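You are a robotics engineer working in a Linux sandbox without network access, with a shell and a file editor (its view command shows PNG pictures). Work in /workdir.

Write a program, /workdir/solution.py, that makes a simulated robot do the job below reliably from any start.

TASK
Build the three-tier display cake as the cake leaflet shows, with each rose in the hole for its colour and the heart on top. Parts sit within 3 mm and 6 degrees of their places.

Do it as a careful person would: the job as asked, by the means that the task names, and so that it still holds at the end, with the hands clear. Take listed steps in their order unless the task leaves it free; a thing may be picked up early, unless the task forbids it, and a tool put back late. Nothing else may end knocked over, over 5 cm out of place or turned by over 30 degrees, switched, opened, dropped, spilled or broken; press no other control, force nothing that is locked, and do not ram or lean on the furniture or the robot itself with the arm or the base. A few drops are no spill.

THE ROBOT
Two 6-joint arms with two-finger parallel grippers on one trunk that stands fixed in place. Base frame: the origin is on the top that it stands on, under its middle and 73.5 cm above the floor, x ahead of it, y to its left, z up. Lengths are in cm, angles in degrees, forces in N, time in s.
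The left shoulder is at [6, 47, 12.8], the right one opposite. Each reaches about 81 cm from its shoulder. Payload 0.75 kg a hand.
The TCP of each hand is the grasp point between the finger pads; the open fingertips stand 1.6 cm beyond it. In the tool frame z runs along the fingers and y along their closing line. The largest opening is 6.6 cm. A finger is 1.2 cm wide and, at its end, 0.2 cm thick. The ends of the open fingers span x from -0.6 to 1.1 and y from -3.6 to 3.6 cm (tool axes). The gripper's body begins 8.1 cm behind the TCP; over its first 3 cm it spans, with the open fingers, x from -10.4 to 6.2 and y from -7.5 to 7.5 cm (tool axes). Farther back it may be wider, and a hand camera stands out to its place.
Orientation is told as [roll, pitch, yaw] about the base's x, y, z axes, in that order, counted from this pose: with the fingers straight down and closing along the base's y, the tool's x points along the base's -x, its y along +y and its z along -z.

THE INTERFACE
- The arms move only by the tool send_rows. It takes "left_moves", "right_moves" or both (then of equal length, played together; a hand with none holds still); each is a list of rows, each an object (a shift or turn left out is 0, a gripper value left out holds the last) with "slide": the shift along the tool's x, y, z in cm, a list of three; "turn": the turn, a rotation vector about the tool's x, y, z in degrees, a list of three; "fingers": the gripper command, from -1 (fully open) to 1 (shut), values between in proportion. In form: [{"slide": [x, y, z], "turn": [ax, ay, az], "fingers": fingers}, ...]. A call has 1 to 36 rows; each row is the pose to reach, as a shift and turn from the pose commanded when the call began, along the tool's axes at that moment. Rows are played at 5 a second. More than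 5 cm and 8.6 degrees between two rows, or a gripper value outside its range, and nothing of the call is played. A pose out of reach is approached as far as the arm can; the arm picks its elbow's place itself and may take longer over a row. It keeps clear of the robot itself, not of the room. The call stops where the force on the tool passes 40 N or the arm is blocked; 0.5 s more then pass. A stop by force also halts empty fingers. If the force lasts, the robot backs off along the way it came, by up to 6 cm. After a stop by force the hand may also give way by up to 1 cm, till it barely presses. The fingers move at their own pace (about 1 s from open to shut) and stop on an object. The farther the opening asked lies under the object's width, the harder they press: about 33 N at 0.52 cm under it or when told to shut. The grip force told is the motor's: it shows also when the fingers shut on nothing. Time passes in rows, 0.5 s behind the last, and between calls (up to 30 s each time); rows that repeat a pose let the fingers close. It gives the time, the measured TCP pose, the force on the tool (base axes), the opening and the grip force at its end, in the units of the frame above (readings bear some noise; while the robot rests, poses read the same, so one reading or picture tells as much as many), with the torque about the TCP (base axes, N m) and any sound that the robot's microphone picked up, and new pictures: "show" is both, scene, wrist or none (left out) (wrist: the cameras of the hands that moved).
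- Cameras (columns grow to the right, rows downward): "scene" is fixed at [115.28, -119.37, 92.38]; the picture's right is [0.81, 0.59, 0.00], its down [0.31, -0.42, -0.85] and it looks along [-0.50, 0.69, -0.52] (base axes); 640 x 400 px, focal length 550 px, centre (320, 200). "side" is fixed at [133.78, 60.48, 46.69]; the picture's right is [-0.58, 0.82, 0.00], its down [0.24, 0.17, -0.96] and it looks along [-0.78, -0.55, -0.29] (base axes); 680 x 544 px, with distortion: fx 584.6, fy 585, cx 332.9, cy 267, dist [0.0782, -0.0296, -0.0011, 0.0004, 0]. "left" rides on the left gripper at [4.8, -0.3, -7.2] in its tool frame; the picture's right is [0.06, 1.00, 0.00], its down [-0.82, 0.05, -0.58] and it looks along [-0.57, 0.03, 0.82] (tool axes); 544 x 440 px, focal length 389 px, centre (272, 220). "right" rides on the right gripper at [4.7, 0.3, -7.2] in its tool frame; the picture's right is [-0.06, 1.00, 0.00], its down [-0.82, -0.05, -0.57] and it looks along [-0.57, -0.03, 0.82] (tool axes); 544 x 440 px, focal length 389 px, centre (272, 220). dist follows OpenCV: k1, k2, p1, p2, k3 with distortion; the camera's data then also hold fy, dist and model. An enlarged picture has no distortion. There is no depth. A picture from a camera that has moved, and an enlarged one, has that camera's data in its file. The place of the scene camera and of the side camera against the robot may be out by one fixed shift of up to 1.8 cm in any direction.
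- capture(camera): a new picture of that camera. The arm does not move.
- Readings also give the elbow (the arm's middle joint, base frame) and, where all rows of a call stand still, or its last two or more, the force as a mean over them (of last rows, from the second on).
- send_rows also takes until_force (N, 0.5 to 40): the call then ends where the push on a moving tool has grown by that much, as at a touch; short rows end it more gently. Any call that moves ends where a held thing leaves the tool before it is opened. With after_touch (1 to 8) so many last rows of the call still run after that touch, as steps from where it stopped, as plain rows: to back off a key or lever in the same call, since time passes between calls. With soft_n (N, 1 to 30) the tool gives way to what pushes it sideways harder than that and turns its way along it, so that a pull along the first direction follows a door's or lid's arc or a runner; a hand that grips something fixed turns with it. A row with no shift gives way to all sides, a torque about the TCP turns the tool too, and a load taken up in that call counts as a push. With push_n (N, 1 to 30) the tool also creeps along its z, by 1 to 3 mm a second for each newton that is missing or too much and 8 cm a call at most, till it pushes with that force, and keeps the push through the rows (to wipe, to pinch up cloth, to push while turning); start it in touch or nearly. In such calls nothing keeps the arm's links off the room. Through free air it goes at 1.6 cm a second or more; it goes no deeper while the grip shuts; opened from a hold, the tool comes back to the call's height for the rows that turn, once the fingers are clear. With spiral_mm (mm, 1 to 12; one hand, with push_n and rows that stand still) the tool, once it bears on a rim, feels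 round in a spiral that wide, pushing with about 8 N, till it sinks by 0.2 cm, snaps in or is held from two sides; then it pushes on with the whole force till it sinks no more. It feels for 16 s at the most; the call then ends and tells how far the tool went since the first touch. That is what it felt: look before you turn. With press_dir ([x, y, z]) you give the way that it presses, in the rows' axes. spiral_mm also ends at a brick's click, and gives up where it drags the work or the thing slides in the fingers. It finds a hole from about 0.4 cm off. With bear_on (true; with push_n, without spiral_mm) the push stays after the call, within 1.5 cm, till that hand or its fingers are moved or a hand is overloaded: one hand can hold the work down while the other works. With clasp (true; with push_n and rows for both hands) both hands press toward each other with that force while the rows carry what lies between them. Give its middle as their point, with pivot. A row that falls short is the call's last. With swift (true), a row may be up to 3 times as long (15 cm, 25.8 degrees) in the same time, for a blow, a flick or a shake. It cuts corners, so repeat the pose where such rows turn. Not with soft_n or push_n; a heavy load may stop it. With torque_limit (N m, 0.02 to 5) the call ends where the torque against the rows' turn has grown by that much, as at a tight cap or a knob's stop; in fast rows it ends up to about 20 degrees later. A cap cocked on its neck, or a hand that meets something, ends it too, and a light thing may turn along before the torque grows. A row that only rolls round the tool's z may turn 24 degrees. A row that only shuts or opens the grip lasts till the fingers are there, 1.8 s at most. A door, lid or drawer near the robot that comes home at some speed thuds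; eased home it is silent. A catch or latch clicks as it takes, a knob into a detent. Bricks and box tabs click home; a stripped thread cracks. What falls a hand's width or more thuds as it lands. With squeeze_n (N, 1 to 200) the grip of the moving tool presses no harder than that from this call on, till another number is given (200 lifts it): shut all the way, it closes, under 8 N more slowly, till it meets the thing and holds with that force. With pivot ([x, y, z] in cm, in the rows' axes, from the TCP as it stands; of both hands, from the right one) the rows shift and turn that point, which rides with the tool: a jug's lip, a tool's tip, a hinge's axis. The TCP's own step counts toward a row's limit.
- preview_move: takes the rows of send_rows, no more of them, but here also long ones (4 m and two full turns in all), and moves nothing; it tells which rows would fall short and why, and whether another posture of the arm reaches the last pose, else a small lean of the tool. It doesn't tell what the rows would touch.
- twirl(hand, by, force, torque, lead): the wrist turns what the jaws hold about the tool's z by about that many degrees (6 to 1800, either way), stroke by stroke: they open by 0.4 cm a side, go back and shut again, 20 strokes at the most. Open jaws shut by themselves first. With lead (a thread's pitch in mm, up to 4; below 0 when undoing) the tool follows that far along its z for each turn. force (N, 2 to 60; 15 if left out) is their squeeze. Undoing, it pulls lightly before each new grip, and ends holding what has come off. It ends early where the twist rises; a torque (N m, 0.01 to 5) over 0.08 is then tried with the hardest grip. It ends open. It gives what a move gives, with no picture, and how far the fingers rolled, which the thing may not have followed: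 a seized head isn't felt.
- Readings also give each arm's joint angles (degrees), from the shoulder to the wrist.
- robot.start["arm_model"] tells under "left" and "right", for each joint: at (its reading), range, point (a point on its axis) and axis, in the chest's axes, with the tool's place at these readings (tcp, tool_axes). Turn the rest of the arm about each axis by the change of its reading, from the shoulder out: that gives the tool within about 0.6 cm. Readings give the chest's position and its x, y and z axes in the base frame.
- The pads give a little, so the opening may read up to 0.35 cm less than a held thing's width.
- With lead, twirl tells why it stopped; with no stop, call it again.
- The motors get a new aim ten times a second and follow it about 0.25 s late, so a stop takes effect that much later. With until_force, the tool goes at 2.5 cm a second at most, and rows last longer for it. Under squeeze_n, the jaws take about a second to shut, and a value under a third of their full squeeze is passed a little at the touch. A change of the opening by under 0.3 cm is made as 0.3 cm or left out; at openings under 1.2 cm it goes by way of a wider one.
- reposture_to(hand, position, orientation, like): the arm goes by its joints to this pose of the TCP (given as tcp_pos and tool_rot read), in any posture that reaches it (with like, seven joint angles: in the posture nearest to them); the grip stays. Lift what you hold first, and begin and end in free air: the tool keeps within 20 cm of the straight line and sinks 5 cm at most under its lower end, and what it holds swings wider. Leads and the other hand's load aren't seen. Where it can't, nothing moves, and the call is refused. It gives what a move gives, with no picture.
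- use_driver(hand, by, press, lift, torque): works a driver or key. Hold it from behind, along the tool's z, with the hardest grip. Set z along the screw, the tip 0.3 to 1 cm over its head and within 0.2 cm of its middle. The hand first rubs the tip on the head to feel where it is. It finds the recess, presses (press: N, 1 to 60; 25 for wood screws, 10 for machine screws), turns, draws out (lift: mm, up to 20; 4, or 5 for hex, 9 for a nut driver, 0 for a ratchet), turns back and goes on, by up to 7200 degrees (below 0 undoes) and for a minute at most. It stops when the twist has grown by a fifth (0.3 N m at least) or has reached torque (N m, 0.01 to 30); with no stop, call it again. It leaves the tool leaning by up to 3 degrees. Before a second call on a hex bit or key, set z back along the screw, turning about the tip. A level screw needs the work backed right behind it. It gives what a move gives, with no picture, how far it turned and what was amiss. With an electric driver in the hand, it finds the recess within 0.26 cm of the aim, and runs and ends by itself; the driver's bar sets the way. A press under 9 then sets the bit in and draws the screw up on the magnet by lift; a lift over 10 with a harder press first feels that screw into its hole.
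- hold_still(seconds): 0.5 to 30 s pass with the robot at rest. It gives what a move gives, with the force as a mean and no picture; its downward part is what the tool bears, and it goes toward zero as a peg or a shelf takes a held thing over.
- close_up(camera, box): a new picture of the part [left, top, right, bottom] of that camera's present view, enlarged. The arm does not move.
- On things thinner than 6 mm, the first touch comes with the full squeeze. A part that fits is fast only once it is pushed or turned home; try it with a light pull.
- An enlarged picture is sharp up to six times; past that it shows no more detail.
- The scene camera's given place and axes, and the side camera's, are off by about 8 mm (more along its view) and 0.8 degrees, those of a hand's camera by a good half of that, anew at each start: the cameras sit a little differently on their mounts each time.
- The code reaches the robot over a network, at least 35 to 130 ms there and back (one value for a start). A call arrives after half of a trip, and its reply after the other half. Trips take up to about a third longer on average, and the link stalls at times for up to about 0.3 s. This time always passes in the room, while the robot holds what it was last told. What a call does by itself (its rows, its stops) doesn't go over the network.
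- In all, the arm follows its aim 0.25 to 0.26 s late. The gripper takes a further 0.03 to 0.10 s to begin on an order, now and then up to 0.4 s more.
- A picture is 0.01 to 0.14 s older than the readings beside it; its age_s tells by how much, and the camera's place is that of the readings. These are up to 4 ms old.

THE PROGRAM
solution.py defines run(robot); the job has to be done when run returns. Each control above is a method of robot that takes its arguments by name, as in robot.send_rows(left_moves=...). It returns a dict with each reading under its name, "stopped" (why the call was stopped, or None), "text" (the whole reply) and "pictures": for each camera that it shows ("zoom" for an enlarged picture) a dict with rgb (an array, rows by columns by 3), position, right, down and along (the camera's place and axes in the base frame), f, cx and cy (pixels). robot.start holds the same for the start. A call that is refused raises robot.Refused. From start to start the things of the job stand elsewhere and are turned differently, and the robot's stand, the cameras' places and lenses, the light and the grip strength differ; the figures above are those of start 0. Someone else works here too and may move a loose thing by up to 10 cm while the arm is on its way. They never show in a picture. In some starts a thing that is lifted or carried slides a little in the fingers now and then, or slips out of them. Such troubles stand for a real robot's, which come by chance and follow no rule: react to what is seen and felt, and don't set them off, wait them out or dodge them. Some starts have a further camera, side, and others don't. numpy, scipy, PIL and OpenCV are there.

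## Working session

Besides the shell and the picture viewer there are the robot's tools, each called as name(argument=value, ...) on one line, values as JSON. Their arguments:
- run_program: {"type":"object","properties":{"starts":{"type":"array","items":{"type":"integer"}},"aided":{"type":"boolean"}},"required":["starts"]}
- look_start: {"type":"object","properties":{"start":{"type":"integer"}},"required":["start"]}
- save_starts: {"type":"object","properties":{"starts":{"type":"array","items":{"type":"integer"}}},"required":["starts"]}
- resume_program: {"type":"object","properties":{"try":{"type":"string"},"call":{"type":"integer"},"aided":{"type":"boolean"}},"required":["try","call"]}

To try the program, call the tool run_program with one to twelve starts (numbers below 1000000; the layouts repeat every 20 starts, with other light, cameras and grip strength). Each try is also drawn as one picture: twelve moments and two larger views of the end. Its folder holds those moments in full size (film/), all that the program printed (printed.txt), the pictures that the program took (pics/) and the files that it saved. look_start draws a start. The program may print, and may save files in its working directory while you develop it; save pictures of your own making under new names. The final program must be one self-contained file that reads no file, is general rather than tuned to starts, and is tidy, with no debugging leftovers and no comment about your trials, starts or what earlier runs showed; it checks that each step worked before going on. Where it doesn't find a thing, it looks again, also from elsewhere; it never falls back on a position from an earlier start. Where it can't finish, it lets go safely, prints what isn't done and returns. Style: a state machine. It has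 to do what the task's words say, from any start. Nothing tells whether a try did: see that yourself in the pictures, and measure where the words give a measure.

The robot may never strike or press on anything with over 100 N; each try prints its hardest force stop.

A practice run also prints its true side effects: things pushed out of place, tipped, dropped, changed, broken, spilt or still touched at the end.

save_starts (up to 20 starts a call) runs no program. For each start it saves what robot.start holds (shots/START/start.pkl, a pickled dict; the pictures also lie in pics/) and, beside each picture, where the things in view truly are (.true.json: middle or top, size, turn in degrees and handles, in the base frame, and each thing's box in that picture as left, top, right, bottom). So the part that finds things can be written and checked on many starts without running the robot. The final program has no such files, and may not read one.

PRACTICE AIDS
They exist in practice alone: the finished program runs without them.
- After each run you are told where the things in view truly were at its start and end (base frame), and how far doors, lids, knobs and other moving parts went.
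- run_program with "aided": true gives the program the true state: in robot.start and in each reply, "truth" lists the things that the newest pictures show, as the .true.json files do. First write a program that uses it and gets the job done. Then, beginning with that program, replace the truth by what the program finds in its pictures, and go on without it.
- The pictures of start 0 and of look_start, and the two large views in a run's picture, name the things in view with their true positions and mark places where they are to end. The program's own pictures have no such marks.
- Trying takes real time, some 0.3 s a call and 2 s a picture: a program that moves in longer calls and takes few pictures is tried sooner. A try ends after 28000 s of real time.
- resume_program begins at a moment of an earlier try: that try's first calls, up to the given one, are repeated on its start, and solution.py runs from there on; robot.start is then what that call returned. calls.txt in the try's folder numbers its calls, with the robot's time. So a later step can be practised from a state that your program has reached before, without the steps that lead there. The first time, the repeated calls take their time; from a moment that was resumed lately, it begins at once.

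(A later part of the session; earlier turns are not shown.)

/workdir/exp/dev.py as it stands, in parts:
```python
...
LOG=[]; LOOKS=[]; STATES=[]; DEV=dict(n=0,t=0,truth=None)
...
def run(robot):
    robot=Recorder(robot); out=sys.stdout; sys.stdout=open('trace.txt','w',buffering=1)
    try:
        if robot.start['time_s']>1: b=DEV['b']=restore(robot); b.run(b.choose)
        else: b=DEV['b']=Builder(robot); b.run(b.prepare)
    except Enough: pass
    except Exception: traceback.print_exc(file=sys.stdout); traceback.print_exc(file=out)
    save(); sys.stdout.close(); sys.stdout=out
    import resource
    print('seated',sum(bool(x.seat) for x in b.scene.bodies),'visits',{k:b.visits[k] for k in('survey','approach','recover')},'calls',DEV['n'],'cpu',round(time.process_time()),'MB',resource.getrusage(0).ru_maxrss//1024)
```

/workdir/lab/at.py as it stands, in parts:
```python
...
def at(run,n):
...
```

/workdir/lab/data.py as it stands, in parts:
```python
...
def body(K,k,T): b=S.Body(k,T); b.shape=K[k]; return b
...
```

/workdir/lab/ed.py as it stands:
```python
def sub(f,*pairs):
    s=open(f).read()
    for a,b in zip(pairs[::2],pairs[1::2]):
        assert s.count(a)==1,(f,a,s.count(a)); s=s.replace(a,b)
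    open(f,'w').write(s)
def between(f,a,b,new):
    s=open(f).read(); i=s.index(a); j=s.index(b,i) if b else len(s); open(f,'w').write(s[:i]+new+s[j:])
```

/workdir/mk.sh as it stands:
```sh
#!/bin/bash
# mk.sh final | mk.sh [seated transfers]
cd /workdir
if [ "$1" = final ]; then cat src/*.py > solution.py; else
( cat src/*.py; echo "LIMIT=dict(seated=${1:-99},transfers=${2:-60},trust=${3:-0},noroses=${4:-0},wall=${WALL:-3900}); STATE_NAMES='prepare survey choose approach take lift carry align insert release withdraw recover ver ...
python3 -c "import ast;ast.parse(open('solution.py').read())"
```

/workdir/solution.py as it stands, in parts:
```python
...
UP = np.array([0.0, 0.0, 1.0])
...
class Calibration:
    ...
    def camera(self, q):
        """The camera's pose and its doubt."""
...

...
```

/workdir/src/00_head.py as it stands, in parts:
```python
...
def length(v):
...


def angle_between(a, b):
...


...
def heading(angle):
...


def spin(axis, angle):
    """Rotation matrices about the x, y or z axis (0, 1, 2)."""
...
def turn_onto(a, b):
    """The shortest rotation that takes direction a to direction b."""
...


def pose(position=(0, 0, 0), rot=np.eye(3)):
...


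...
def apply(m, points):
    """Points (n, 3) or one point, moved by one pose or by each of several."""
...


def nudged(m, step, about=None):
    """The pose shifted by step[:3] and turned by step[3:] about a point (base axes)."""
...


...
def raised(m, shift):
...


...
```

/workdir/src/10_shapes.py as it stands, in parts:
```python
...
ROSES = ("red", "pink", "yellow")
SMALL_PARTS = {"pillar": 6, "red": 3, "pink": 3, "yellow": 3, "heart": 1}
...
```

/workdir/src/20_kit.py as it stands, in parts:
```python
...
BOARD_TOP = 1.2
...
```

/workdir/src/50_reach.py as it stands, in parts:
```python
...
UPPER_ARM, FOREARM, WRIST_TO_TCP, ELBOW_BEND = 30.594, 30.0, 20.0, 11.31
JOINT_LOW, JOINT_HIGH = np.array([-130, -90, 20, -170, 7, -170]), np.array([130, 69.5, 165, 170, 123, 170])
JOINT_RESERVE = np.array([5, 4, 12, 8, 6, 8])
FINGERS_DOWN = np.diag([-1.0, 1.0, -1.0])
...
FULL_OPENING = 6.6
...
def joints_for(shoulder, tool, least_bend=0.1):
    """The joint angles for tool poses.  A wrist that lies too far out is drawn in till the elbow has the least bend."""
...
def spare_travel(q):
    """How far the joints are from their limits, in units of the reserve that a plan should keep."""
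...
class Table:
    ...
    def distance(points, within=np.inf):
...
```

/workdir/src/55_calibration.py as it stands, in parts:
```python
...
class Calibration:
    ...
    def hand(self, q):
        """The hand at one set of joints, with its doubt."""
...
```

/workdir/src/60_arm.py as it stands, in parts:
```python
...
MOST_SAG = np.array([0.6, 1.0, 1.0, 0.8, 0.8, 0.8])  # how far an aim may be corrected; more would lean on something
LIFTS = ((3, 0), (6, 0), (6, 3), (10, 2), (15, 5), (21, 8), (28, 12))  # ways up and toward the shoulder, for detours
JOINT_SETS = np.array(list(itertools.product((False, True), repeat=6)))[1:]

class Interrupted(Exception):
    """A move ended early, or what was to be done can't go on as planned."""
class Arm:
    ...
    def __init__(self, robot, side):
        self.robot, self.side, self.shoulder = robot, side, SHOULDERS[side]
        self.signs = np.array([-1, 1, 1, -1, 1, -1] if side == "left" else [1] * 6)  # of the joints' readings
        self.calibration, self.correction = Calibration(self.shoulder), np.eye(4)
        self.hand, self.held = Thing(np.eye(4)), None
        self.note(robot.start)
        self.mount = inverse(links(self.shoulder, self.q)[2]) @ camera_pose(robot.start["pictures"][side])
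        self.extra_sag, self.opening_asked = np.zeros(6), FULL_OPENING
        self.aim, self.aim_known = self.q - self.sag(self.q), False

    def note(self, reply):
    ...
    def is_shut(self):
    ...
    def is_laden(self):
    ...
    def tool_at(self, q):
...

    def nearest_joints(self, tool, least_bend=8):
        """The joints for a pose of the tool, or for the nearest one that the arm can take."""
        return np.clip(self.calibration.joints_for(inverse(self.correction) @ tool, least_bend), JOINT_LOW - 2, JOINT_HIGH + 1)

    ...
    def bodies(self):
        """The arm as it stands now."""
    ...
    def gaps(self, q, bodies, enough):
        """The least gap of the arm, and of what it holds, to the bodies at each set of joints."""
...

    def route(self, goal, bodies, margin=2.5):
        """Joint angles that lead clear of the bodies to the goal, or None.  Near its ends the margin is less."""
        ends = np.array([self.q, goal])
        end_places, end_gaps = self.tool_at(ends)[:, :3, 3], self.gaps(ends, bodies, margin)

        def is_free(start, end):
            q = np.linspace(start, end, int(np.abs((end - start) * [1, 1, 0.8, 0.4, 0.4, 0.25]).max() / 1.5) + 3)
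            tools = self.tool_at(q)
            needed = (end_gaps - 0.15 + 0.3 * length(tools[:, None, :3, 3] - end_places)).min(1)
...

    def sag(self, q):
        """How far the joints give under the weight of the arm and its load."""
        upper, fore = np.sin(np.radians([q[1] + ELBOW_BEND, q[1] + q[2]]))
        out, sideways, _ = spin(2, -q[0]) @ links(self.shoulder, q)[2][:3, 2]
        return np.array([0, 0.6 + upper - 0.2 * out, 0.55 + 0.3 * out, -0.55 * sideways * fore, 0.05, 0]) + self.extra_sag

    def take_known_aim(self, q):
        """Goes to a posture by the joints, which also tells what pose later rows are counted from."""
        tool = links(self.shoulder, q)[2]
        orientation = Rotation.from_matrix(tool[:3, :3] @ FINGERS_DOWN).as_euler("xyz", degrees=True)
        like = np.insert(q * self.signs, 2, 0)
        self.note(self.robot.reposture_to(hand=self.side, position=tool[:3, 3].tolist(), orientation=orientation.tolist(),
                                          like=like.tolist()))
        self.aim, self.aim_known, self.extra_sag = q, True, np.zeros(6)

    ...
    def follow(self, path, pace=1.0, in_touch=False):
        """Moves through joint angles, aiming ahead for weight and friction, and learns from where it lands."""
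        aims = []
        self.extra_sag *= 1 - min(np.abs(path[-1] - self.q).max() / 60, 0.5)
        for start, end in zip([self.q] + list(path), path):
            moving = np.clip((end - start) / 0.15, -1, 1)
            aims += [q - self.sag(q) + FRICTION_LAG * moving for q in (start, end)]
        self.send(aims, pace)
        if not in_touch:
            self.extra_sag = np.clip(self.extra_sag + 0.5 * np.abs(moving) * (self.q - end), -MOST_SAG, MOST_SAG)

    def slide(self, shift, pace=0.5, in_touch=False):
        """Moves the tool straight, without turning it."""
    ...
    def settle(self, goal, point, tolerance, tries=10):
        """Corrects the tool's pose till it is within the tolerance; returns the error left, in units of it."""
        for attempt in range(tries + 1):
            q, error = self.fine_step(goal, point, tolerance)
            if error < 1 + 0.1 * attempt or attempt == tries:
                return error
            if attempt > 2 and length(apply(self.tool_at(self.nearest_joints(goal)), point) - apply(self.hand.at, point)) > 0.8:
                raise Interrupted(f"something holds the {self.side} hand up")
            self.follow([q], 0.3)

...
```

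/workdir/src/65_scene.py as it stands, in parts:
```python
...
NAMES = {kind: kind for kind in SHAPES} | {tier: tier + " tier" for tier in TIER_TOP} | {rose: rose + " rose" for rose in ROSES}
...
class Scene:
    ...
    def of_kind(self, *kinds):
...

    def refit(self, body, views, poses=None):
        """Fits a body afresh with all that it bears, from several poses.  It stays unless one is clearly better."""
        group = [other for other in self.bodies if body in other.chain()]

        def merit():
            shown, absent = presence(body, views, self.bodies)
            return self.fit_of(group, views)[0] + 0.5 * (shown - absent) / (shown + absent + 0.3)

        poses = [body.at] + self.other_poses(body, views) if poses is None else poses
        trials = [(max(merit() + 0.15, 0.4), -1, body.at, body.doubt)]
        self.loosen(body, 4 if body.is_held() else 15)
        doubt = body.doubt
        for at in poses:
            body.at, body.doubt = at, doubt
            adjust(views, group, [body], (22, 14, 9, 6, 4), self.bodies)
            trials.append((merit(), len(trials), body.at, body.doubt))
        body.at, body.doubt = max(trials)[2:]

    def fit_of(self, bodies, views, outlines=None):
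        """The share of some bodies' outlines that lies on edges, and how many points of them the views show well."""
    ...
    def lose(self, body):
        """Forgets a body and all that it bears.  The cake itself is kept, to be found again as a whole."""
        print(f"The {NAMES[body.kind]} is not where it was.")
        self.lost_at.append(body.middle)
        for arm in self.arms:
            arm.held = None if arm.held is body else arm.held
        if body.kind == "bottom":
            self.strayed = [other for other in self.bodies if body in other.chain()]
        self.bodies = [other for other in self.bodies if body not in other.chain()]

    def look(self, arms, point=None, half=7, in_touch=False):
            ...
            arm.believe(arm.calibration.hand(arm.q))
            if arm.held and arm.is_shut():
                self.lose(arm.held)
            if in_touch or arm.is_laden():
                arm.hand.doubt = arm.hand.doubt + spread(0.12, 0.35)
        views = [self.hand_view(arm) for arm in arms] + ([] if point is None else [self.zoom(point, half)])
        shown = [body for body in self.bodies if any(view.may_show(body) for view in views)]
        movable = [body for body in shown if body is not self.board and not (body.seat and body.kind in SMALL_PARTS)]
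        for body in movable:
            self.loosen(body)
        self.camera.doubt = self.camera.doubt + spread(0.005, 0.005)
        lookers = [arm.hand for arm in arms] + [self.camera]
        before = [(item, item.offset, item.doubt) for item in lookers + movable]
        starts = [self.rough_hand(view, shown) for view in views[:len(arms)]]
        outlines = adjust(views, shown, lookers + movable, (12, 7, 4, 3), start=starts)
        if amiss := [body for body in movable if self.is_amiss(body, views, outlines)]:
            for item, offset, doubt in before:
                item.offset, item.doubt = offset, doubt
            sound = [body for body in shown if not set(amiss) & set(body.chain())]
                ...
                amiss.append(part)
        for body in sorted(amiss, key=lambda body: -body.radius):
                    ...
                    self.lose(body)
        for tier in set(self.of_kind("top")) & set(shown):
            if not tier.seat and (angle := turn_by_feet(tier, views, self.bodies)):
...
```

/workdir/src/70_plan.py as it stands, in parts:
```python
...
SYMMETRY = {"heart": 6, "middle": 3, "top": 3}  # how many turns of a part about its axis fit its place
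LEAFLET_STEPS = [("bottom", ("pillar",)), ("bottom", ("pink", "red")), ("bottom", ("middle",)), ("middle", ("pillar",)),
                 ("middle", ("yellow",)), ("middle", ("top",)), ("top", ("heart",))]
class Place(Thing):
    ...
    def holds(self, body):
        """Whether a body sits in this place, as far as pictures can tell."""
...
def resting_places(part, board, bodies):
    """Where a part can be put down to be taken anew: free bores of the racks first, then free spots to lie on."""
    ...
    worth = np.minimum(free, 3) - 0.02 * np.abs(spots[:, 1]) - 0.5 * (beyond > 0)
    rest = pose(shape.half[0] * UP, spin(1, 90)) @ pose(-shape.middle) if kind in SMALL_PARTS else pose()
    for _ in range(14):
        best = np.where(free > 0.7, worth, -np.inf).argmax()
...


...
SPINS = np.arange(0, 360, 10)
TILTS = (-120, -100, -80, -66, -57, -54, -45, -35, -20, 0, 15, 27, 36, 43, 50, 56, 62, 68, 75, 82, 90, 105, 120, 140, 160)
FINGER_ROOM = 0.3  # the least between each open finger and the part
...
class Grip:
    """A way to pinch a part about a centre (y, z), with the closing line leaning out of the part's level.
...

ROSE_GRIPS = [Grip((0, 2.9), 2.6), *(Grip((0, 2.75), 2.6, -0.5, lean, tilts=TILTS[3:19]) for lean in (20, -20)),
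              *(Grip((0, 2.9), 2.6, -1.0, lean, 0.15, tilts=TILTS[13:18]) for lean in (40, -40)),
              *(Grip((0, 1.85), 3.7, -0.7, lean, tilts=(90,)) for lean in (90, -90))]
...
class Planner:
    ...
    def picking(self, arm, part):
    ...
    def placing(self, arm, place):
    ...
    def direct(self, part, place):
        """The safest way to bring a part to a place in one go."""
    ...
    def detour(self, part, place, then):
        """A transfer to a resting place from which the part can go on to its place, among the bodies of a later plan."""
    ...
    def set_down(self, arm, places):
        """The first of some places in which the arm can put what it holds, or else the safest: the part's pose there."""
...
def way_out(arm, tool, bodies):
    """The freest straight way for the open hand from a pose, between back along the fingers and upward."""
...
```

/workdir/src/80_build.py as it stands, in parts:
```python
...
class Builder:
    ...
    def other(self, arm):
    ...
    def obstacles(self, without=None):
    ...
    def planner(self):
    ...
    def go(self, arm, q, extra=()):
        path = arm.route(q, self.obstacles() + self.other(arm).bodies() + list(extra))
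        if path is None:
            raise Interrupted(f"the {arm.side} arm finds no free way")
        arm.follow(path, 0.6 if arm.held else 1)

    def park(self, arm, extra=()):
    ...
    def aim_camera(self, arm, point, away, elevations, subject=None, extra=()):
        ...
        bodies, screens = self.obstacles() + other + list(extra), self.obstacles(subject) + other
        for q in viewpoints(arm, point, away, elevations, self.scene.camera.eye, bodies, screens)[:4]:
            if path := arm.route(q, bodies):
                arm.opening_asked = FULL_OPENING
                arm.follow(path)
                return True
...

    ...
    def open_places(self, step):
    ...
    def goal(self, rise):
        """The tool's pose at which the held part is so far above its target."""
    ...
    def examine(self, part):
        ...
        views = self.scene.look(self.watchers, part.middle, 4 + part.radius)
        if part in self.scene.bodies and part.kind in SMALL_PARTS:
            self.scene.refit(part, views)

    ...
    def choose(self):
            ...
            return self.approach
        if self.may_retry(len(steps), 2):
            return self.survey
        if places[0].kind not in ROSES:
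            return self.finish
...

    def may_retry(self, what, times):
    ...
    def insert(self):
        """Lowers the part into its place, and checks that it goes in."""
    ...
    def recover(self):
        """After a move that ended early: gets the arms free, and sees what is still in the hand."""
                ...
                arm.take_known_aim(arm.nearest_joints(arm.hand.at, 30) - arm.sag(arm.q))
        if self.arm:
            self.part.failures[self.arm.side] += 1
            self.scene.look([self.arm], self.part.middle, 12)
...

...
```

```bash
cd /workdir && cat > /tmp/s.py <<'E'
import sys; sys.path.insert(0,'/workdir/lab')
from at import *
for n in(78,358):
    b=at('020_start152',n); P=b.planner(); p=min(b.scene.of_kind('pink'),key=lambda p:S.length(p.middle-[36,-12,2])); G=S.grasps_of('pink'); T=[(g.width,g.lean,t) for g in S.GRIPS['pink'] for t in g.tilts]
    print(n,p.middle,p.axis,[t for t in b.truth if t['name']=='pink rose'][1],b.scene.of_kind('leaflet')[0].at[:3,3])
    for a in b.arms:
        k=P.picking(a,p); print(a.side,'pick %.2f'%k.max(),(k>.5).sum(),[T[r] for r in np.flatnonzero(k.max(1)>.5)][:14])
    for pl in b.open_places(('bottom',('pink',))):
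        d=P.detour(p,pl,P); print(pl.middle,[round(P.placing(a,pl).max(),2) for a in b.arms],'direct %.2f'%P.direct(p,pl).safety,'detour',d and d.safety)
E
python3 /tmp/s.py | cut -c1-300; cat /tmp/l20.txt | cut -c1-250
```

```text
78 [ 35.85 -13.73   1.28] [ 0.87 -0.49  0.09] {'name': 'pink rose', 'centre': [35.6, -11.4, 2.4], 'size': [2.6, 2.6, 3.7], 'yaw': 72.0, 'tilt': 85, 'foot_top_z': [0.6, 4.2]} [28.34  3.25  0.  ]
left pick -0.01 0 []
right pick -0.01 0 []
[39.57 -5.84  5.4 ] [np.float64(1.9), np.float64(2.0)] direct -0.02 detour None
[50.96  0.75  5.42] [np.float64(1.9), np.float64(1.9)] direct -0.01 detour None
[39.56  7.32  5.39] [np.float64(2.0), np.float64(1.9)] direct -0.07 detour None
358 [ 35.87 -13.9    1.06] [ 0.88 -0.45  0.15] {'name': 'pink rose', 'centre': [35.7, -11.4, 2.4], 'size': [2.6, 2.6, 3.7], 'yaw': 72.0, 'tilt': 85, 'foot_top_z': [0.6, 4.2]} [28.46  3.19  0.03]
left pick -0.18 0 []
right pick -0.01 0 []
[50.97  0.75  5.39] [np.float64(1.9), np.float64(1.81)] direct -0.02 detour None
```

```bash
cd /workdir && cat > /tmp/e.py <<'E'
import sys; sys.path.insert(0,'lab')
from ed import *
# ---- arm
between('src/60_arm.py','    def route(self','    def sag(self','')
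sub('src/60_arm.py',
'''LIFTS = ((3, 0), (6, 0), (6, 3), (10, 2), (15, 5), (21, 8), (28, 12))  # ways up and toward the shoulder, for detours
''','''SAG_LEARNING = np.array([0.5, 0.55, 0.35, 0.2, 0.4, 0.2])  # the share of a miss that is likely to come again
''',
'def nearest_joints(self, tool, least_bend=8):','def nearest_joints(self, tool, least_bend=13):',
'''                self.aim, self.aim_known = self.q - self.sag(self.q), False
                raise''','''                self.aim_known = False
                raise''',
'''    def take_known_aim(self, q):''','''    def guess_aim(self, reply):
        """A stop changes the pose that rows are counted from, for both arms."""
        self.note(reply)
        self.aim, self.aim_known = self.q - self.sag(self.q), False

    def take_known_aim(self, q):''',
'''        for attempt in range(tries + 1):
            q, error''','''        miss = np.zeros(3)
        for attempt in range(tries + 1):
            q, error''',
'''            if attempt > 2 and length(apply(self.tool_at(self.nearest_joints(goal)), point) - apply(self.hand.at, point)) > 0.8:
''','''            before, miss = miss, apply(self.tool_at(self.nearest_joints(goal)), point) - apply(self.hand.at, point)
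            if attempt > 2 and before @ miss > 0.8 ** 2:
''')
open('src/62_router.py','w').write('''
# ---------------------------------------------------------------------------------------------- free ways

LIFTS = ((3, 0), (6, 0), (6, 3), (10, 2), (15, 5), (21, 8), (28, 12))  # shifts up and toward the shoulder
JOINT_SWEEP = np.array([1, 1, 0.8, 0.4, 0.4, 0.25])  # about how far the hand moves for a degree of each joint


class Router:
    """Finds joint angles that lead an arm to a goal with a margin to the bodies.  Near the ends the margin is less."""

    def __init__(self, arm, goal, bodies, margin):
        self.arm, self.bodies, self.margin, ends = arm, bodies, margin, np.array([arm.q, goal])
        self.ends, self.end_places, self.end_gaps = ends, arm.tool_at(ends)[:, :3, 3], arm.gaps(ends, bodies, margin)

    def is_free(self, start, end):
        arm, q = self.arm, np.linspace(start, end, int(np.abs((end - start) * JOINT_SWEEP).max() / 1.5) + 3)
        tools = arm.tool_at(q)
        if arm.is_laden() and angle_between((tools @ arm.held.offset)[:, :3, 2], UP).max() > 25:
            return False
        needed = (self.end_gaps - 0.15 + 0.3 * length(tools[:, None, :3, 3] - self.end_places)).min(1)
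        return (arm.gaps(q, self.bodies, self.margin) >= np.minimum(needed, self.margin - 0.01)).all()

    def lifted(self, q):
        """Free ways from one of the ends, among them those that lift the tool."""
        tool, inward = self.arm.tool_at(q), -heading(q[0])
        options = self.arm.joints_for(np.array([raised(tool, rise * UP + back * inward) for rise, back in LIFTS]))
        return [[q]] + [[q, option] for option in options if spare_travel(option) > 0 and self.is_free(q, option)]

    def plain_way(self):
        """The straight way, or else the shortest that leads over what is between; None if there is none."""
        if self.is_free(*self.ends):
            return self.ends[1:]
        pairs = list(itertools.product(*map(self.lifted, self.ends)))
        ways = [a + b[::-1] for a, b in pairs]
        ways += [a + [(a[-1] + b[-1]) / 2 - [0, up, 0, 0, 0, 0]] + b[::-1] for a, b in pairs for up in (10, 25)]
        ways.sort(key=lambda way: np.abs(np.diff(way, axis=0)).max(1).sum())
        return next((way[1:] for way in ways if all(map(self.is_free, way[::-1], way[-2::-1]))), None)

    def winding_way(self):
        """A way found by growing a tree of random free steps from each end till they meet, or None."""
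        arm, trees = self.arm, [self.lifted(q) for q in self.ends]

        def nearest(tree, q):
            return min(tree, key=lambda way: length((way[-1] - q) * JOINT_SWEEP))

        for step in range(400):
            aim = self.ends[0] + RANDOM.random() * (self.ends[1] - self.ends[0])
            aim = np.clip(aim + RANDOM.normal([0, -12, 0, 0, 0, 0], [15, 15, 20, 25, 25, 25]), JOINT_LOW, JOINT_HIGH)
            way = nearest(trees[step % 2], aim)
            q = way[-1] + (aim - way[-1]) * min(1, RANDOM.uniform(4, 20) / length((aim - way[-1]) * JOINT_SWEEP))
            if arm.is_laden():
                tool = arm.tool_at(q)
                q = arm.nearest_joints(pose(tool[:3, 3], turn_onto((tool @ arm.held.offset)[:3, 2], UP) @ tool[:3, :3]))
            if spare_travel(q) > 0 and self.is_free(way[-1], q):
                trees[step % 2].append(way + [q])
                there, back = (nearest(tree, q) for tree in trees)
                if self.is_free(there[-1], back[-1]):
                    return self.shortened(there + back[::-1])
        return None

    def shortened(self, way):
        kept = [0]
        while kept[-1] < len(way) - 1:
            onward = range(len(way) - 1, kept[-1] + 1, -1)
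            kept.append(next((i for i in onward if self.is_free(way[kept[-1]], way[i])), kept[-1] + 1))
        return [way[i] for i in kept[1:]]
''')
sub('src/50_reach.py','np.array([-130, -90, 20, -170, 7, -170])','np.array([-130, -90, 24, -170, 7, -170])','np.array([5, 4, 12, 8, 6, 8])','np.array([5, 4, 10, 8, 6, 8])')
# ---- plan
sub('src/70_plan.py',
'''    rest = pose(shape.half[0] * UP, spin(1, 90)) @ pose(-shape.middle) if kind in SMALL_PARTS else pose()
''','''    rest = pose(LYING[kind][1] * UP, spin(1, LYING[kind][0])) @ pose(-shape.middle) if kind in LYING else pose()
''',
'''LEAFLET_STEPS =''','''LYING = {"pillar": (90, 1.0), "heart": (97, 0.7), **dict.fromkeys(ROSES, (85, 1.25))}  # the axis' tilt, the middle's height
LEAFLET_STEPS =''',
'TILTS = (-120, -100,','TILTS = (-112, -100,','90, 105, 120, 140, 160)','90, 105, 112, 120, 140, 160)',
'Grip((0, 2.75), 2.6, -0.5, lean','Grip((0, 2.7), 2.6, -0.5, lean',
'Grip((0, 2.9), 2.6, -1.0, lean, 0.15, tilts=TILTS[13:18]) for lean in (40, -40))','Grip((0, 2.5), 2.6, -0.8, lean, tilts=range(48, 70, 4)) for lean in (42, -42))')
# ---- scene
sub('src/65_scene.py',
'''    def refit(self, body, views, poses=None):''','''    def hovering(self, body):
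        """How far a loose small part clearly hovers over all that could bear it, or (below 0) is sunk into something."""
        if body.bearer or body.kind not in SMALL_PARTS:
            return 0
        corners = apply(body.at, body.shape.corners)
        room = min(other.distance(corners, 3).min() for other in self.bodies + [Table] if other is not body)
        may_be_in_hole = angle_between(body.axis, UP) < 20 and corners[:, 2].min() > BOARD_TOP - 0.2
        return room - np.clip(room, -np.inf if may_be_in_hole else -0.25, 0.3)

    def ground(self, body):
        """Moves a body that hovers or is sunk toward where it would be borne, as far as its doubt allows."""
        body.at = nudged(body.at, -self.hovering(body) * body.doubt[2] / (body.doubt[2, 2] + 0.003), body.middle)

    def refit(self, body, views, poses=None):''',
'''            return self.fit_of(group, views)[0] + 0.5 * (shown - absent) / (shown + absent + 0.3)
''','''            return self.fit_of(group, views)[0] + 0.5 * (shown - absent) / (shown + absent + 0.3) - min(abs(self.hovering(body)), 0.3)
''',
'''            trials.append((merit(), len(trials), body.at, body.doubt))
''','''            self.ground(body)
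            trials.append((merit(), len(trials), body.at, body.doubt))
''',
'''        print(f"The {NAMES[body.kind]} is not where it was.")
''','''        print(f"The {NAMES[body.kind]} has to be found anew.")
''',
'''        for tier in set(self.of_kind("top")) & set(shown):''','''        for body in movable:
            self.ground(body)
        for tier in set(self.of_kind("top")) & set(shown):''')
# ---- builder
sub('src/80_build.py',
'''        path = arm.route(q, self.obstacles() + self.other(arm).bodies() + list(extra))
        if path is None:
            raise Interrupted(f"the {arm.side} arm finds no free way")
        arm.follow(path, 0.6 if arm.held else 1)
''','''        """Moves an arm by a free way, the slower the less room there is."""
        for margin, pace in ((2.5, 0.6 if arm.held else 1), (1.4, 0.5), (0.6, 0.3)):
            router = Router(arm, q, self.obstacles() + self.other(arm).bodies() + list(extra), margin)
            if way := router.plain_way() or router.winding_way():
                return arm.follow(way, pace)
        raise Interrupted(f"the {arm.side} arm finds no free way")
''',
'''            if path := arm.route(q, bodies):
                arm.opening_asked = FULL_OPENING
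                arm.follow(path)''','''            if way := Router(arm, q, bodies, 2.5).plain_way():
                arm.opening_asked = FULL_OPENING
                arm.follow(way)''',
'self.scene.camera.eye, bodies, screens)[:4]:','self.scene.camera.eye, bodies, screens)[:8]:',
'''        if part in self.scene.bodies and part.kind in SMALL_PARTS:
''','''        if part in self.scene.bodies and part.kind in SMALL_PARTS and not self.place.holds(part):
''',
'''        if self.may_retry(len(steps), 2):
            return self.survey
''','''        if self.may_retry(len(steps), 4):
            for part in parts * (self.visits[len(steps)] % 2):
                scene.lose(part)
            return self.survey
''')
between('src/80_build.py','        for arm in self.arms:\n            if arm.held and arm.is_shut():','        if self.arm:\n','''        if not all(arm.aim_known for arm in self.arms):
            reply = self.robot.hold_still(seconds=0.5)
            for arm in self.arms:
                arm.guess_aim(reply)
        for arm in self.arms:
            if arm.held and arm.is_shut():
                self.scene.lose(arm.held)
            if not arm.held:
                arm.opening_asked = min(arm.opening + 0.8 * (arm.opening_asked == 0), FULL_OPENING)
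            if arm.gaps(arm.q[None], self.obstacles(), 4)[0] < 2.5 and not arm.is_twisted:
                arm.extra_sag = np.zeros(6)
                arm.slide(5 * (UP if arm.held else way_out(arm, arm.hand.at, self.obstacles())), 0.4, in_touch=True)
            if not arm.aim_known:
                inward = (6 * UP - 12 * heading(arm.q[0])) * arm.is_twisted
                arm.take_known_aim(arm.nearest_joints(raised(arm.hand.at, inward), 20) - arm.sag(arm.q))
''')
sub('src/62_router.py','return self.ends[1:]','return [self.ends[1]]')
E
python3 /tmp/e.py && cat > /tmp/s.py <<'E'
import sys,time; sys.path.insert(0,'/workdir/lab')
from at import *
for run,n,spot in(('020_start152',57,[24.75,-24.21,1.34]),('020_start158',63,[26.1,-23.21,1.34]),('020_start152',652,None),('020_start164',665,None)):
    b=at(run,n)
    if spot: P=[min(S.resting_places(b.part,b.scene.board,b.obstacles(b.part)),key=lambda p:S.length(p.middle-spot))]
    else: P=b.open_places(('middle',('top',)))
    b.target=b.planner().set_down(b.arm,P); b.place=P[0]; a=b.arm
    a.follow=lambda way,pace: print(run,pace,'t%.1f'%(time.process_time()-t),a.tool_at(np.array(way))[:,:3,3].round().tolist())
    for _ in range(2):
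        t=time.process_time()
        if b.target: b.go(a,a.nearest_joints(b.goal(b.place.sunk+1.8)))
import collections
H=collections.defaultdict(list)
for r in (149,152,156,157,158,160,164):
    b=at('020_start%d'%r,150)
    for x in b.scene.bodies:
        if h:=b.scene.hovering(x): print(r,x.kind,x.middle,x.axis,round(h,2))
E
python3 /tmp/s.py; cat /tmp/l20.txt | cut -c1-250
```

```text
020_start152 0.5 t1.0 [[36.0, -12.0, 21.0], [35.0, -26.0, 10.0], [34.0, -27.0, 9.0], [29.0, -24.0, 5.0], [27.0, -23.0, 4.0]]
020_start152 0.5 t1.3 [[30.0, -29.0, 11.0], [27.0, -23.0, 4.0]]
020_start158 0.5 t1.0 [[45.0, -31.0, 16.0], [37.0, -30.0, 8.0], [32.0, -25.0, 9.0], [30.0, -24.0, 6.0], [30.0, -24.0, 4.0], [28.0, -22.0, 4.0]]
020_start158 0.5 t1.0 [[34.0, -19.0, 23.0], [35.0, -26.0, 10.0], [30.0, -24.0, 6.0], [28.0, -22.0, 4.0]]
020_start152 0.6 t0.1 [[42.0, 33.0, 20.0], [48.0, 14.0, 27.0], [45.0, 8.0, 44.0], [43.0, 1.0, 29.0]]
020_start152 0.6 t0.1 [[30.0, 35.0, 18.0], [36.0, 19.0, 19.0], [35.0, 7.0, 42.0], [43.0, 1.0, 29.0]]
020_start164 0.6 t0.2 [[30.0, 27.0, 17.0], [37.0, 14.0, 31.0], [42.0, 3.0, 35.0], [43.0, -0.0, 29.0]]
020_start164 0.6 t0.2 [[33.0, 26.0, 31.0], [44.0, 16.0, 27.0], [42.0, 3.0, 35.0], [43.0, -0.0, 29.0]]
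152 pink [ 35.85 -13.73   1.21] [ 0.88 -0.46  0.12] -0.34
156 yellow [ 35.17 -33.24   2.99] [ 0.05 -0.18  0.98] 0.1
156 heart [64.74 34.02  1.61] [ 0.63 -0.77 -0.11] -0.05
160 pink [ 29.6  -26.32   2.36] [ 0.77 -0.07  0.63] 0.59
/workdir/runs/020_start149 261 pictures; held: {'middle': (4, 0.83, 0), 'top': (6, 0.77, 0), 'pillar': (27, 0.8, 0), 'red': (13, 0.55, 0), 'pink': (9, 0.5, 0), 'yellow': (12, 0.51, 0), 'heart': (5, 0.87, 0)}
```

```bash
cd /workdir && python3 - <<'E'
import sys; sys.path.insert(0,'lab')
from ed import *
sub('src/60_arm.py','self.extra_sag + 0.5 * np.abs(moving)','self.extra_sag + SAG_LEARNING * np.abs(moving)')
sub('exp/dev.py','''    except Enough: pass
''','''    except Enough:
        if 'after' in globals():
            try: after(b)
            except BaseException: traceback.print_exc(file=sys.stdout)
''')
E
./mk.sh 99 1 0 0; cat >> solution.py <<'E'
def after(b):
    a=b.arms[0]; b.park(b.arms[1]); a.follow([np.array([-10,20,60,0,60,0.])])
    try:
        for e in (16,12,11.5,12,40): a.follow([np.array([-10,45-e/2,e,0,70,0.])]); print(e,a.q)
    except Interrupted as t: print(t,LOG[-1]['left_joint angles'])
    b.recover(); print(a.is_twisted,a.q,LOG[-1]['left_joint angles']); b.park(a); print(a.q-a.aim,a.sag(a.q))
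E
```

```text
(no output)
```

run_program(starts=[162,182,202], aided=true)

```text
start 162: the program ran to its end; ended at 134 s after 87 calls; force stops 0; side effects: none; picture: runs/021_start162/film.png
truly, at the start (base frame, cm): bottom tier middle [53.5, 2.1, 4.1], turned 96.0 degrees; pillar middle [50.9, -27.3, 4.5], turned -156.0 degrees; pillar middle [36.9, -21.6, 4.5], turned 95.0 degrees; pillar middle [60.0, -33.4, 4.5], turned 9.0 degrees; pillar middle [36.5, -27.4, 4.5], turned -94.0 degrees; pillar middle [66.8, -19.0, 4.5], turned 37.0 degrees; red rose middle [69.2, -25.2, 1.7], turned 165.0 degrees; red rose middle [51.2, -22.0, 3.0], turned 118.0 degrees; middle tier middle [43.5, 22.5, 4.9], turned 90.0 degrees; red rose middle [69.5, 27.7, 1.8], turned -133.0 degrees; pink rose middle [68.0, -1.0, 3.0], turned 73.0 degrees; pink rose middle [43.8, -22.9, 2.6], turned -142.0 degrees; pillar middle [39.1, -36.1, 3.3], turned -5.0 degrees; pink rose middle [53.3, 21.0, 3.0], turned 63.0 degrees; yellow rose middle [56.9, -29.8, 2.3], turned 89.0 degrees; yellow rose middle [51.8, -13.3, 3.0], turned -114.0 degrees
truly, at the end (base frame, cm): bottom tier middle [53.5, 2.1, 4.1], turned 96.0 degrees; pillar middle [50.9, -27.3, 4.5], turned -156.0 degrees; pillar middle [36.9, -21.6, 4.5], turned 95.0 degrees; pillar middle [60.0, -33.4, 4.5], turned 9.0 degrees; pillar middle [55.4, 6.3, 8.5], turned -42.0 degrees; pillar middle [66.8, -19.0, 4.5], turned 37.0 degrees; red rose middle [69.2, -25.2, 1.7], turned 165.0 degrees; red rose middle [51.2, -22.0, 3.0], turned 118.0 degrees; middle tier middle [43.5, 22.5, 4.9], turned 90.0 degrees; red rose middle [69.5, 27.7, 1.8], turned -133.0 degrees; pink rose middle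 [68.0, -1.0, 3.0], turned 73.0 degrees; pink rose middle [43.8, -22.9, 2.6], turned -142.0 degrees; pillar middle [39.1, -36.1, 3.3], turned -5.0 degrees; pink rose middle [53.3, 21.0, 3.0], turned 63.0 degrees; yellow rose middle [56.9, -29.8, 2.3], turned 89.0 degrees; yellow rose middle [51.8, -13.3, 3.0], turned -114.0 degrees
seated 1 visits {'survey': 1, 'approach': 1, 'recover': 0} calls 87 cpu 32 MB 384

start 182: the program ran to its end; ended at 136 s after 92 calls; force stops 0; side effects: none; picture: runs/021_start182/film.png
truly, at the start (base frame, cm): bottom tier middle [53.5, 2.1, 4.1], turned 96.0 degrees; pillar middle [50.9, -27.3, 4.5], turned -156.0 degrees; pillar middle [36.9, -21.6, 4.5], turned 95.0 degrees; pillar middle [60.0, -33.4, 4.5], turned 9.0 degrees; pillar middle [36.5, -27.4, 4.5], turned -94.0 degrees; pillar middle [66.8, -19.0, 4.5], turned 37.0 degrees; red rose middle [69.2, -25.2, 1.7], turned 165.0 degrees; red rose middle [51.2, -22.0, 3.0], turned 118.0 degrees; middle tier middle [43.5, 22.5, 4.9], turned 90.0 degrees; red rose middle [69.5, 27.7, 1.8], turned -133.0 degrees; pink rose middle [68.0, -1.0, 3.0], turned 73.0 degrees; pink rose middle [43.8, -22.9, 2.6], turned -142.0 degrees; pillar middle [39.1, -36.1, 3.3], turned -5.0 degrees; pink rose middle [53.3, 21.0, 3.0], turned 63.0 degrees; yellow rose middle [56.9, -29.8, 2.3], turned 89.0 degrees; yellow rose middle [51.8, -13.3, 3.0], turned -114.0 degrees
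truly, at the end (base frame, cm): bottom tier middle [53.5, 2.1, 4.1], turned 96.0 degrees; pillar middle [50.9, -27.3, 4.5], turned -156.0 degrees; pillar middle [36.9, -21.6, 4.5], turned 95.0 degrees; pillar middle [60.0, -33.4, 4.5], turned 9.0 degrees; pillar middle [36.5, -27.4, 4.5], turned -94.0 degrees; pillar middle [55.4, 6.3, 8.5], turned 95.0 degrees; red rose middle [69.2, -25.2, 1.7], turned 165.0 degrees; red rose middle [51.2, -22.0, 3.0], turned 118.0 degrees; middle tier middle [43.5, 22.5, 4.9], turned 90.0 degrees; red rose middle [69.5, 27.7, 1.8], turned -133.0 degrees; pink rose middle [68.0, -1.0, 3.0], turned 73.0 degrees; pink rose middle [43.8, -22.9, 2.6], turned -142.0 degrees; pillar middle [39.1, -36.1, 3.3], turned -5.0 degrees; pink rose middle [53.3, 21.0, 3.0], turned 63.0 degrees; yellow rose middle [56.9, -29.8, 2.3], turned 89.0 degrees; yellow rose middle [51.8, -13.3, 3.0], turned -114.0 degrees
seated 1 visits {'survey': 1, 'approach': 1, 'recover': 0} calls 92 cpu 31 MB 377

start 202: the program ran to its end; ended at 132 s after 87 calls; force stops 0; side effects: none; picture: runs/021_start202/film.png
truly, at the start (base frame, cm): bottom tier middle [53.5, 2.1, 4.1], turned 96.0 degrees; pillar middle [50.9, -27.3, 4.5], turned -156.0 degrees; pillar middle [36.9, -21.6, 4.5], turned 95.0 degrees; pillar middle [60.0, -33.4, 4.5], turned 9.0 degrees; pillar middle [36.5, -27.4, 4.5], turned -94.0 degrees; pillar middle [66.8, -19.0, 4.5], turned 37.0 degrees; red rose middle [69.2, -25.2, 1.7], turned 165.0 degrees; red rose middle [51.2, -22.0, 3.0], turned 118.0 degrees; middle tier middle [43.5, 22.5, 4.9], turned 90.0 degrees; red rose middle [69.5, 27.7, 1.8], turned -133.0 degrees; pink rose middle [68.0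, -1.0, 3.0], turned 73.0 degrees; pink rose middle [43.8, -22.9, 2.6], turned -142.0 degrees; pillar middle [39.1, -36.1, 3.3], turned -5.0 degrees; pink rose middle [53.3, 21.0, 3.0], turned 63.0 degrees; yellow rose middle [56.9, -29.8, 2.3], turned 89.0 degrees; yellow rose middle [51.8, -13.3, 3.0], turned -114.0 degrees
truly, at the end (base frame, cm): bottom tier middle [53.5, 2.1, 4.1], turned 96.0 degrees; pillar middle [50.9, -27.3, 4.5], turned -156.0 degrees; pillar middle [36.9, -21.6, 4.5], turned 95.0 degrees; pillar middle [60.0, -33.4, 4.5], turned 9.0 degrees; pillar middle [36.5, -27.4, 4.5], turned -94.0 degrees; pillar middle [55.4, 6.3, 8.5], turned 22.0 degrees; red rose middle [69.2, -25.2, 1.7], turned 165.0 degrees; red rose middle [51.2, -22.0, 3.0], turned 118.0 degrees; middle tier middle [43.5, 22.5, 4.9], turned 90.0 degrees; red rose middle [69.5, 27.7, 1.8], turned -133.0 degrees; pink rose middle [68.0, -1.0, 3.0], turned 73.0 degrees; pink rose middle [43.8, -22.9, 2.6], turned -142.0 degrees; pillar middle [39.1, -36.1, 3.3], turned -5.0 degrees; pink rose middle [53.3, 21.0, 3.0], turned 63.0 degrees; yellow rose middle [56.9, -29.8, 2.3], turned 89.0 degrees; yellow rose middle [51.8, -13.3, 3.0], turned -114.0 degrees
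seated 1 visits {'survey': 1, 'approach': 1, 'recover': 0} calls 87 cpu 32 MB 381
```

```bash
cd /workdir && for s in 162 182 202; do echo == $s; awk '/^Not found/,0' runs/021_start$s/trace.txt | grep -v "^   look.*hand [0-9./]*$" | cut -c1-190; done
```

```text
== 162
Not found: nothing
[44 t76 cpu24] choose RESUME 44
The right arm takes a pillar to the cake.
[44 t76 cpu26] approach pillar [ 36.96 -28.6    4.5 ] axis [-0. -0.  1.] tool z [ 0.74 -0.2  -0.64] y [0.26 0.96 0.  ] -> [55.86  5.07  5.24] safety 2.00 w 1.8
   look [46, 47] r fit 0.68 hand 0.12/0.6 | part a 0.87 d[-0.   -0.03 -0.03] 0
[47 t83 cpu27] take
   look [49, 50] r fit 0.67 hand 0.06/0.1 | part a 0.89 d[-0.    0.01  0.01] 0
[53 t92 cpu28] lift
   look [55, 56] r fit 0.66 hand 0.02/0.1 | part a 0.86 d[ 0.03 -0.01  0.03] 0 | in hand [-0.01 -0.01 -0.11 -0.3  -0.47  0.32] w 1.40
[56 t94 cpu28] choose
[56 t94 cpu28] carry
[58 t101 cpu28] watch
   look [59, 60] r fit 0.79 hand 0.08/0.1 | part a 0.83 d[-0.06 -0.05 -0.04] 0 | to target [-0.22 -0.17  3.57] tilt 0.2
[60 t101 cpu29] align
   MISSED 61 [ 0.15 -0.04  0.81  0.39 -0.44 -0.44] q [ 50.09  52.65  39.28 -17.88  41.03  26.55] err [-0.   -0.25 -0.76 -0.43  0.54  0.48] extra [ 0.02 -0.4   0.18 -0.05 -0.04  0.09]
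   look [65, 66] r fit 0.75 hand 0.04/0.2 | part a 0.83 d[0.06 0.03 0.03] 0 | to target [0.07 0.03 2.19] tilt 1.3
[66 t106 cpu29] insert
   look [68, 69] r fit 0.71 hand 0.06/0.1 | part a 0.78 d[-0.04  0.   -0.06] 0 | to target [-0.02 -0.02  0.88] tilt 0.8
   look [71, 72] r fit 0.64 hand 0.05/0.1 | part a 0.72 d[ 0.02 -0.01  0.02] 0 | to target [0.02 0.   0.01] tilt 0.8
[72 t111 cpu30] release
[73 t113 cpu30] withdraw
   look [75, 76] r fit 0.68 hand 0.04/0.0 | part a 0.75 d[-0.02  0.03  0.  ] 1 | to place [-0.01  0.04  0.01] tilt 0.2
The pillar sits in its place.
16 [-9.78 35.67 18.67 -0.41 69.25  0.27]
12 [-10.03  35.89  18.91   0.19  66.8   -0.25]
11.5 [-10.    36.99  16.53   0.06  68.08   0.19]
12 [-10.02  37.76  14.98  -0.27  68.87   0.19]
40 [-9.99 25.7  39.02  0.07 70.79 -0.09]
[85 t133 cpu31] recover
   look [86, 87] r fit 0.69 hand 0.05/0.2 | part a 0.67 d[-0. -0.  0.] 0
Traceback (most recent call last):
  File "solution.py", line 6114, in run
    else: b=DEV['b']=Builder(robot); b.run(b.prepare)
                                     ~~~~~^^^^^^^^^^^
  File "solution.py", line 1989, in run
    state = state()
  File "solution.py", line 6103, in g
    if sum(bool(x.seat) for x in b.scene.bodies)>=LIMIT['seated'] or b.visits['approach']>=LIMIT['transfers']: raise Enough
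                                                                                                               ^^^^^^^^^^^^
<run_path>.Enough

During handling of the above exception, another exception occurred:

Traceback (most recent call last):
  File "solution.py", line 6117, in run
    try: after(b)
         ~~~~~^^^
  File "solution.py", line 6128, in after
    b.recover(); print(a.is_twisted,a.q,LOG[-1]['left_joint angles']); b.park(a); print(a.q-a.aim,a.sag(a.q))
                                        ~~~~~~~^^^^^^^^^^^^^^^^^^^^^
KeyError: 'left_joint angles'
== 182
Not found: nothing
[42 t71 cpu24] choose RESUME 42
The right arm takes a pillar to the cake.
[42 t71 cpu26] approach pillar [ 66.27 -18.89   4.52] axis [-0.  0.  1.] tool z [ 0.72 -0.27 -0.64] y [ 0.35  0.94 -0.  ] -> [54.86  6.42  5.24] safety 2.00 w 1.8
   look [44, 45] r fit 0.87 hand 0.05/0.2 | part a 0.93 d[-0.   -0.   -0.03] 0
[45 t78 cpu27] take
   look [47, 48] r fit 0.88 hand 0.03/0.1 | part a 0.93 d[0.   0.02 0.  ] 1
[53 t89 cpu27] lift
   MISSED 54 [-0.1  -0.16 -0.81 -0.87  0.76 -0.05] q [ 36.    53.24  44.39 -47.22  62.06  76.59] err [-0.    0.61  0.17 -0.15  0.29 -0.22] extra [-0.05 -0.43  0.16 -0.14 -0.32  0.19]
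   look [57, 58] r fit 0.83 hand 0.05/0.1 | part a 0.86 d[-0.02  0.08  0.  ] 0 | in hand [-0.05 -0.    0.06 -0.28 -0.77  0.35] w 1.40
[58 t94 cpu28] choose
[58 t94 cpu28] carry
[59 t98 cpu28] watch
   look [60, 61] r fit 0.80 hand 0.06/0.1 | part a 0.82 d[0.06 0.03 0.03] 0 | to target [-0.02  0.22  4.08] tilt 0.6
[61 t98 cpu28] align
   look [68, 69] r fit 0.81 hand 0.03/0.1 | part a 0.84 d[-0.   -0.01  0.  ] 0 | to target [-0.02 -0.02  2.06] tilt 0.7
[69 t106 cpu29] insert
   look [72, 73] r fit 0.77 hand 0.03/0.1 | part a 0.82 d[-0.   -0.01  0.02] 0 | to target [-0.01 -0.03  0.98] tilt 1.1
   look [76, 77] r fit 0.71 hand 0.04/0.1 | part a 0.77 d[-0.01 -0.03 -0.04] 1 | to target [-0.02 -0.02  0.13] tilt 0.7
[77 t112 cpu30] release
[78 t115 cpu30] withdraw
   look [80, 81] r fit 0.76 hand 0.05/0.1 | part a 0.78 d[ 0.02  0.04 -0.13] 3 | to place [0.01 0.01 0.01] tilt 0.4
The pillar sits in its place.
16 [-9.82 33.9  22.33 -0.15 67.07  0.21]
12 [-9.91 34.32 22.16  0.28 65.22  0.04]
   MISSED 88 [ 0.25 -0.05 -1.05  0.09  1.06 -0.27] q [-9.88 36.64 18.4  -0.36 66.76  0.1 ] err [ 0.12 -2.61  6.9  -0.36 -3.24  0.1 ] extra [ 0.04 -1.    1.   -0.01 -0.8   0.  ]
11.5 [-9.88 36.64 18.4  -0.36 66.76  0.1 ]
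   MISSED 89 [ 0.47 -0.06 -1.94  0.38  1.97 -0.11] q [-9.93 36.36 20.37 -0.1  66.28 -0.03] err [ 0.07 -2.64  8.37 -0.1  -3.72 -0.03] extra [ 0.06 -1.    1.   -0.03 -0.8  -0.  ]
12 [-9.93 36.36 20.37 -0.1  66.28 -0.03]
40 [-9.95 24.73 41.31  0.03 69.66  0.17]
[90 t135 cpu30] recover
   look [91, 92] r fit 0.76 hand 0.02/0.1 | part a 0.66 d[-0.01 -0.01 -0.  ] 0
Traceback (most recent call last):
  File "solution.py", line 6114, in run
    else: b=DEV['b']=Builder(robot); b.run(b.prepare)
                                     ~~~~~^^^^^^^^^^^
  File "solution.py", line 1989, in run
    state = state()
  File "solution.py", line 6103, in g
    if sum(bool(x.seat) for x in b.scene.bodies)>=LIMIT['seated'] or b.visits['approach']>=LIMIT['transfers']: raise Enough
                                                                                                               ^^^^^^^^^^^^
<run_path>.Enough

During handling of the above exception, another exception occurred:

Traceback (most recent call last):
  File "solution.py", line 6117, in run
    try: after(b)
         ~~~~~^^^
  File "solution.py", line 6128, in after
    b.recover(); print(a.is_twisted,a.q,LOG[-1]['left_joint angles']); b.park(a); print(a.q-a.aim,a.sag(a.q))
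                                        ~~~~~~~^^^^^^^^^^^^^^^^^^^^^
KeyError: 'left_joint angles'
== 202
Not found: nothing
[42 t73 cpu24] choose RESUME 42
The right arm takes a pillar to the cake.
[42 t73 cpu26] approach pillar [ 66.31 -20.45   4.53] axis [-0.  0.  1.] tool z [ 0.29  0.71 -0.64] y [-0.93  0.37 -0.  ] -> [54.89  4.87  5.26] safety 2.00 w 1.8
   look [44, 45] r fit 0.80 hand 0.07/0.1 | part a 0.89 d[-0.01  0.03 -0.03] 2
[45 t79 cpu27] take
   look [47, 48] r fit 0.79 hand 0.03/0.1 | part a 0.85 d[-0.   -0.01 -0.  ] 0
[53 t91 cpu28] lift
   look [57, 58] r fit 0.74 hand 0.02/0.1 | part a 0.84 d[0.   0.04 0.01] 0 | in hand [ 0.05 -0.    0.13  0.13 -0.65 -0.15] w 1.39
[58 t95 cpu28] choose
[58 t95 cpu28] carry
[59 t100 cpu28] watch
   look [60, 61] r fit 0.74 hand 0.03/0.1 | part a 0.84 d[ 0.03 -0.    0.03] 0 | to target [-0.13  0.07  3.67] tilt 0.2
[61 t100 cpu29] align
   look [64, 65] r fit 0.72 hand 0.03/0.2 | part a 0.84 d[ 0.    0.03 -0.02] 0 | to target [0.04 0.01 2.12] tilt 0.6
[65 t103 cpu29] insert
   look [68, 69] r fit 0.70 hand 0.04/0.1 | part a 0.85 d[-0.03 -0.01  0.01] 0 | to target [-0.04  0.03  1.24] tilt 0.3
   look [72, 73] r fit 0.62 hand 0.03/0.1 | part a 0.75 d[ 0.02 -0.03  0.02] 1 | to target [ 0.01 -0.01  0.03] tilt 0.5
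[73 t110 cpu30] release
[74 t113 cpu30] withdraw
   look [76, 77] r fit 0.74 hand 0.05/0.1 | part a 0.79 d[-0.    0.   -0.03] 4 | to place [ 0.01 -0.02  0.  ] tilt 0.0
The pillar sits in its place.
16 [-10.03  35.39  19.47  -0.09  68.64  -0.04]
12 [-10.02  37.1   16.34  -0.11  68.16  -0.02]
   MISSED 83 [ 0.49 -0.16 -1.31  0.15  1.24 -0.09] q [-10.04  39.51  13.25  -0.09  69.23  -0.04] err [-0.04  0.26  1.75 -0.09 -0.77 -0.04] extra [-0.04 -0.77  1.   -0.04 -0.8   0.  ]
11.5 [-10.04  39.51  13.25  -0.09  69.23  -0.04]
12 [-10.02  37.86  14.46   0.25  68.98  -0.04]
40 [-10.    26.1   38.69   0.04  71.12   0.06]
[85 t131 cpu31] recover
   look [86, 87] r fit 0.71 hand 0.02/0.1 | part a 0.54 d[-0.01 -0.    0.  ] 0
Traceback (most recent call last):
  File "solution.py", line 6114, in run
    else: b=DEV['b']=Builder(robot); b.run(b.prepare)
                                     ~~~~~^^^^^^^^^^^
  File "solution.py", line 1989, in run
    state = state()
  File "solution.py", line 6103, in g
    if sum(bool(x.seat) for x in b.scene.bodies)>=LIMIT['seated'] or b.visits['approach']>=LIMIT['transfers']: raise Enough
                                                                                                               ^^^^^^^^^^^^
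<run_path>.Enough

During handling of the above exception, another exception occurred:

Traceback (most recent call last):
  File "solution.py", line 6117, in run
    try: after(b)
         ~~~~~^^^
  File "solution.py", line 6128, in after
    b.recover(); print(a.is_twisted,a.q,LOG[-1]['left_joint angles']); b.park(a); print(a.q-a.aim,a.sag(a.q))
                                        ~~~~~~~^^^^^^^^^^^^^^^^^^^^^
KeyError: 'left_joint angles'
```

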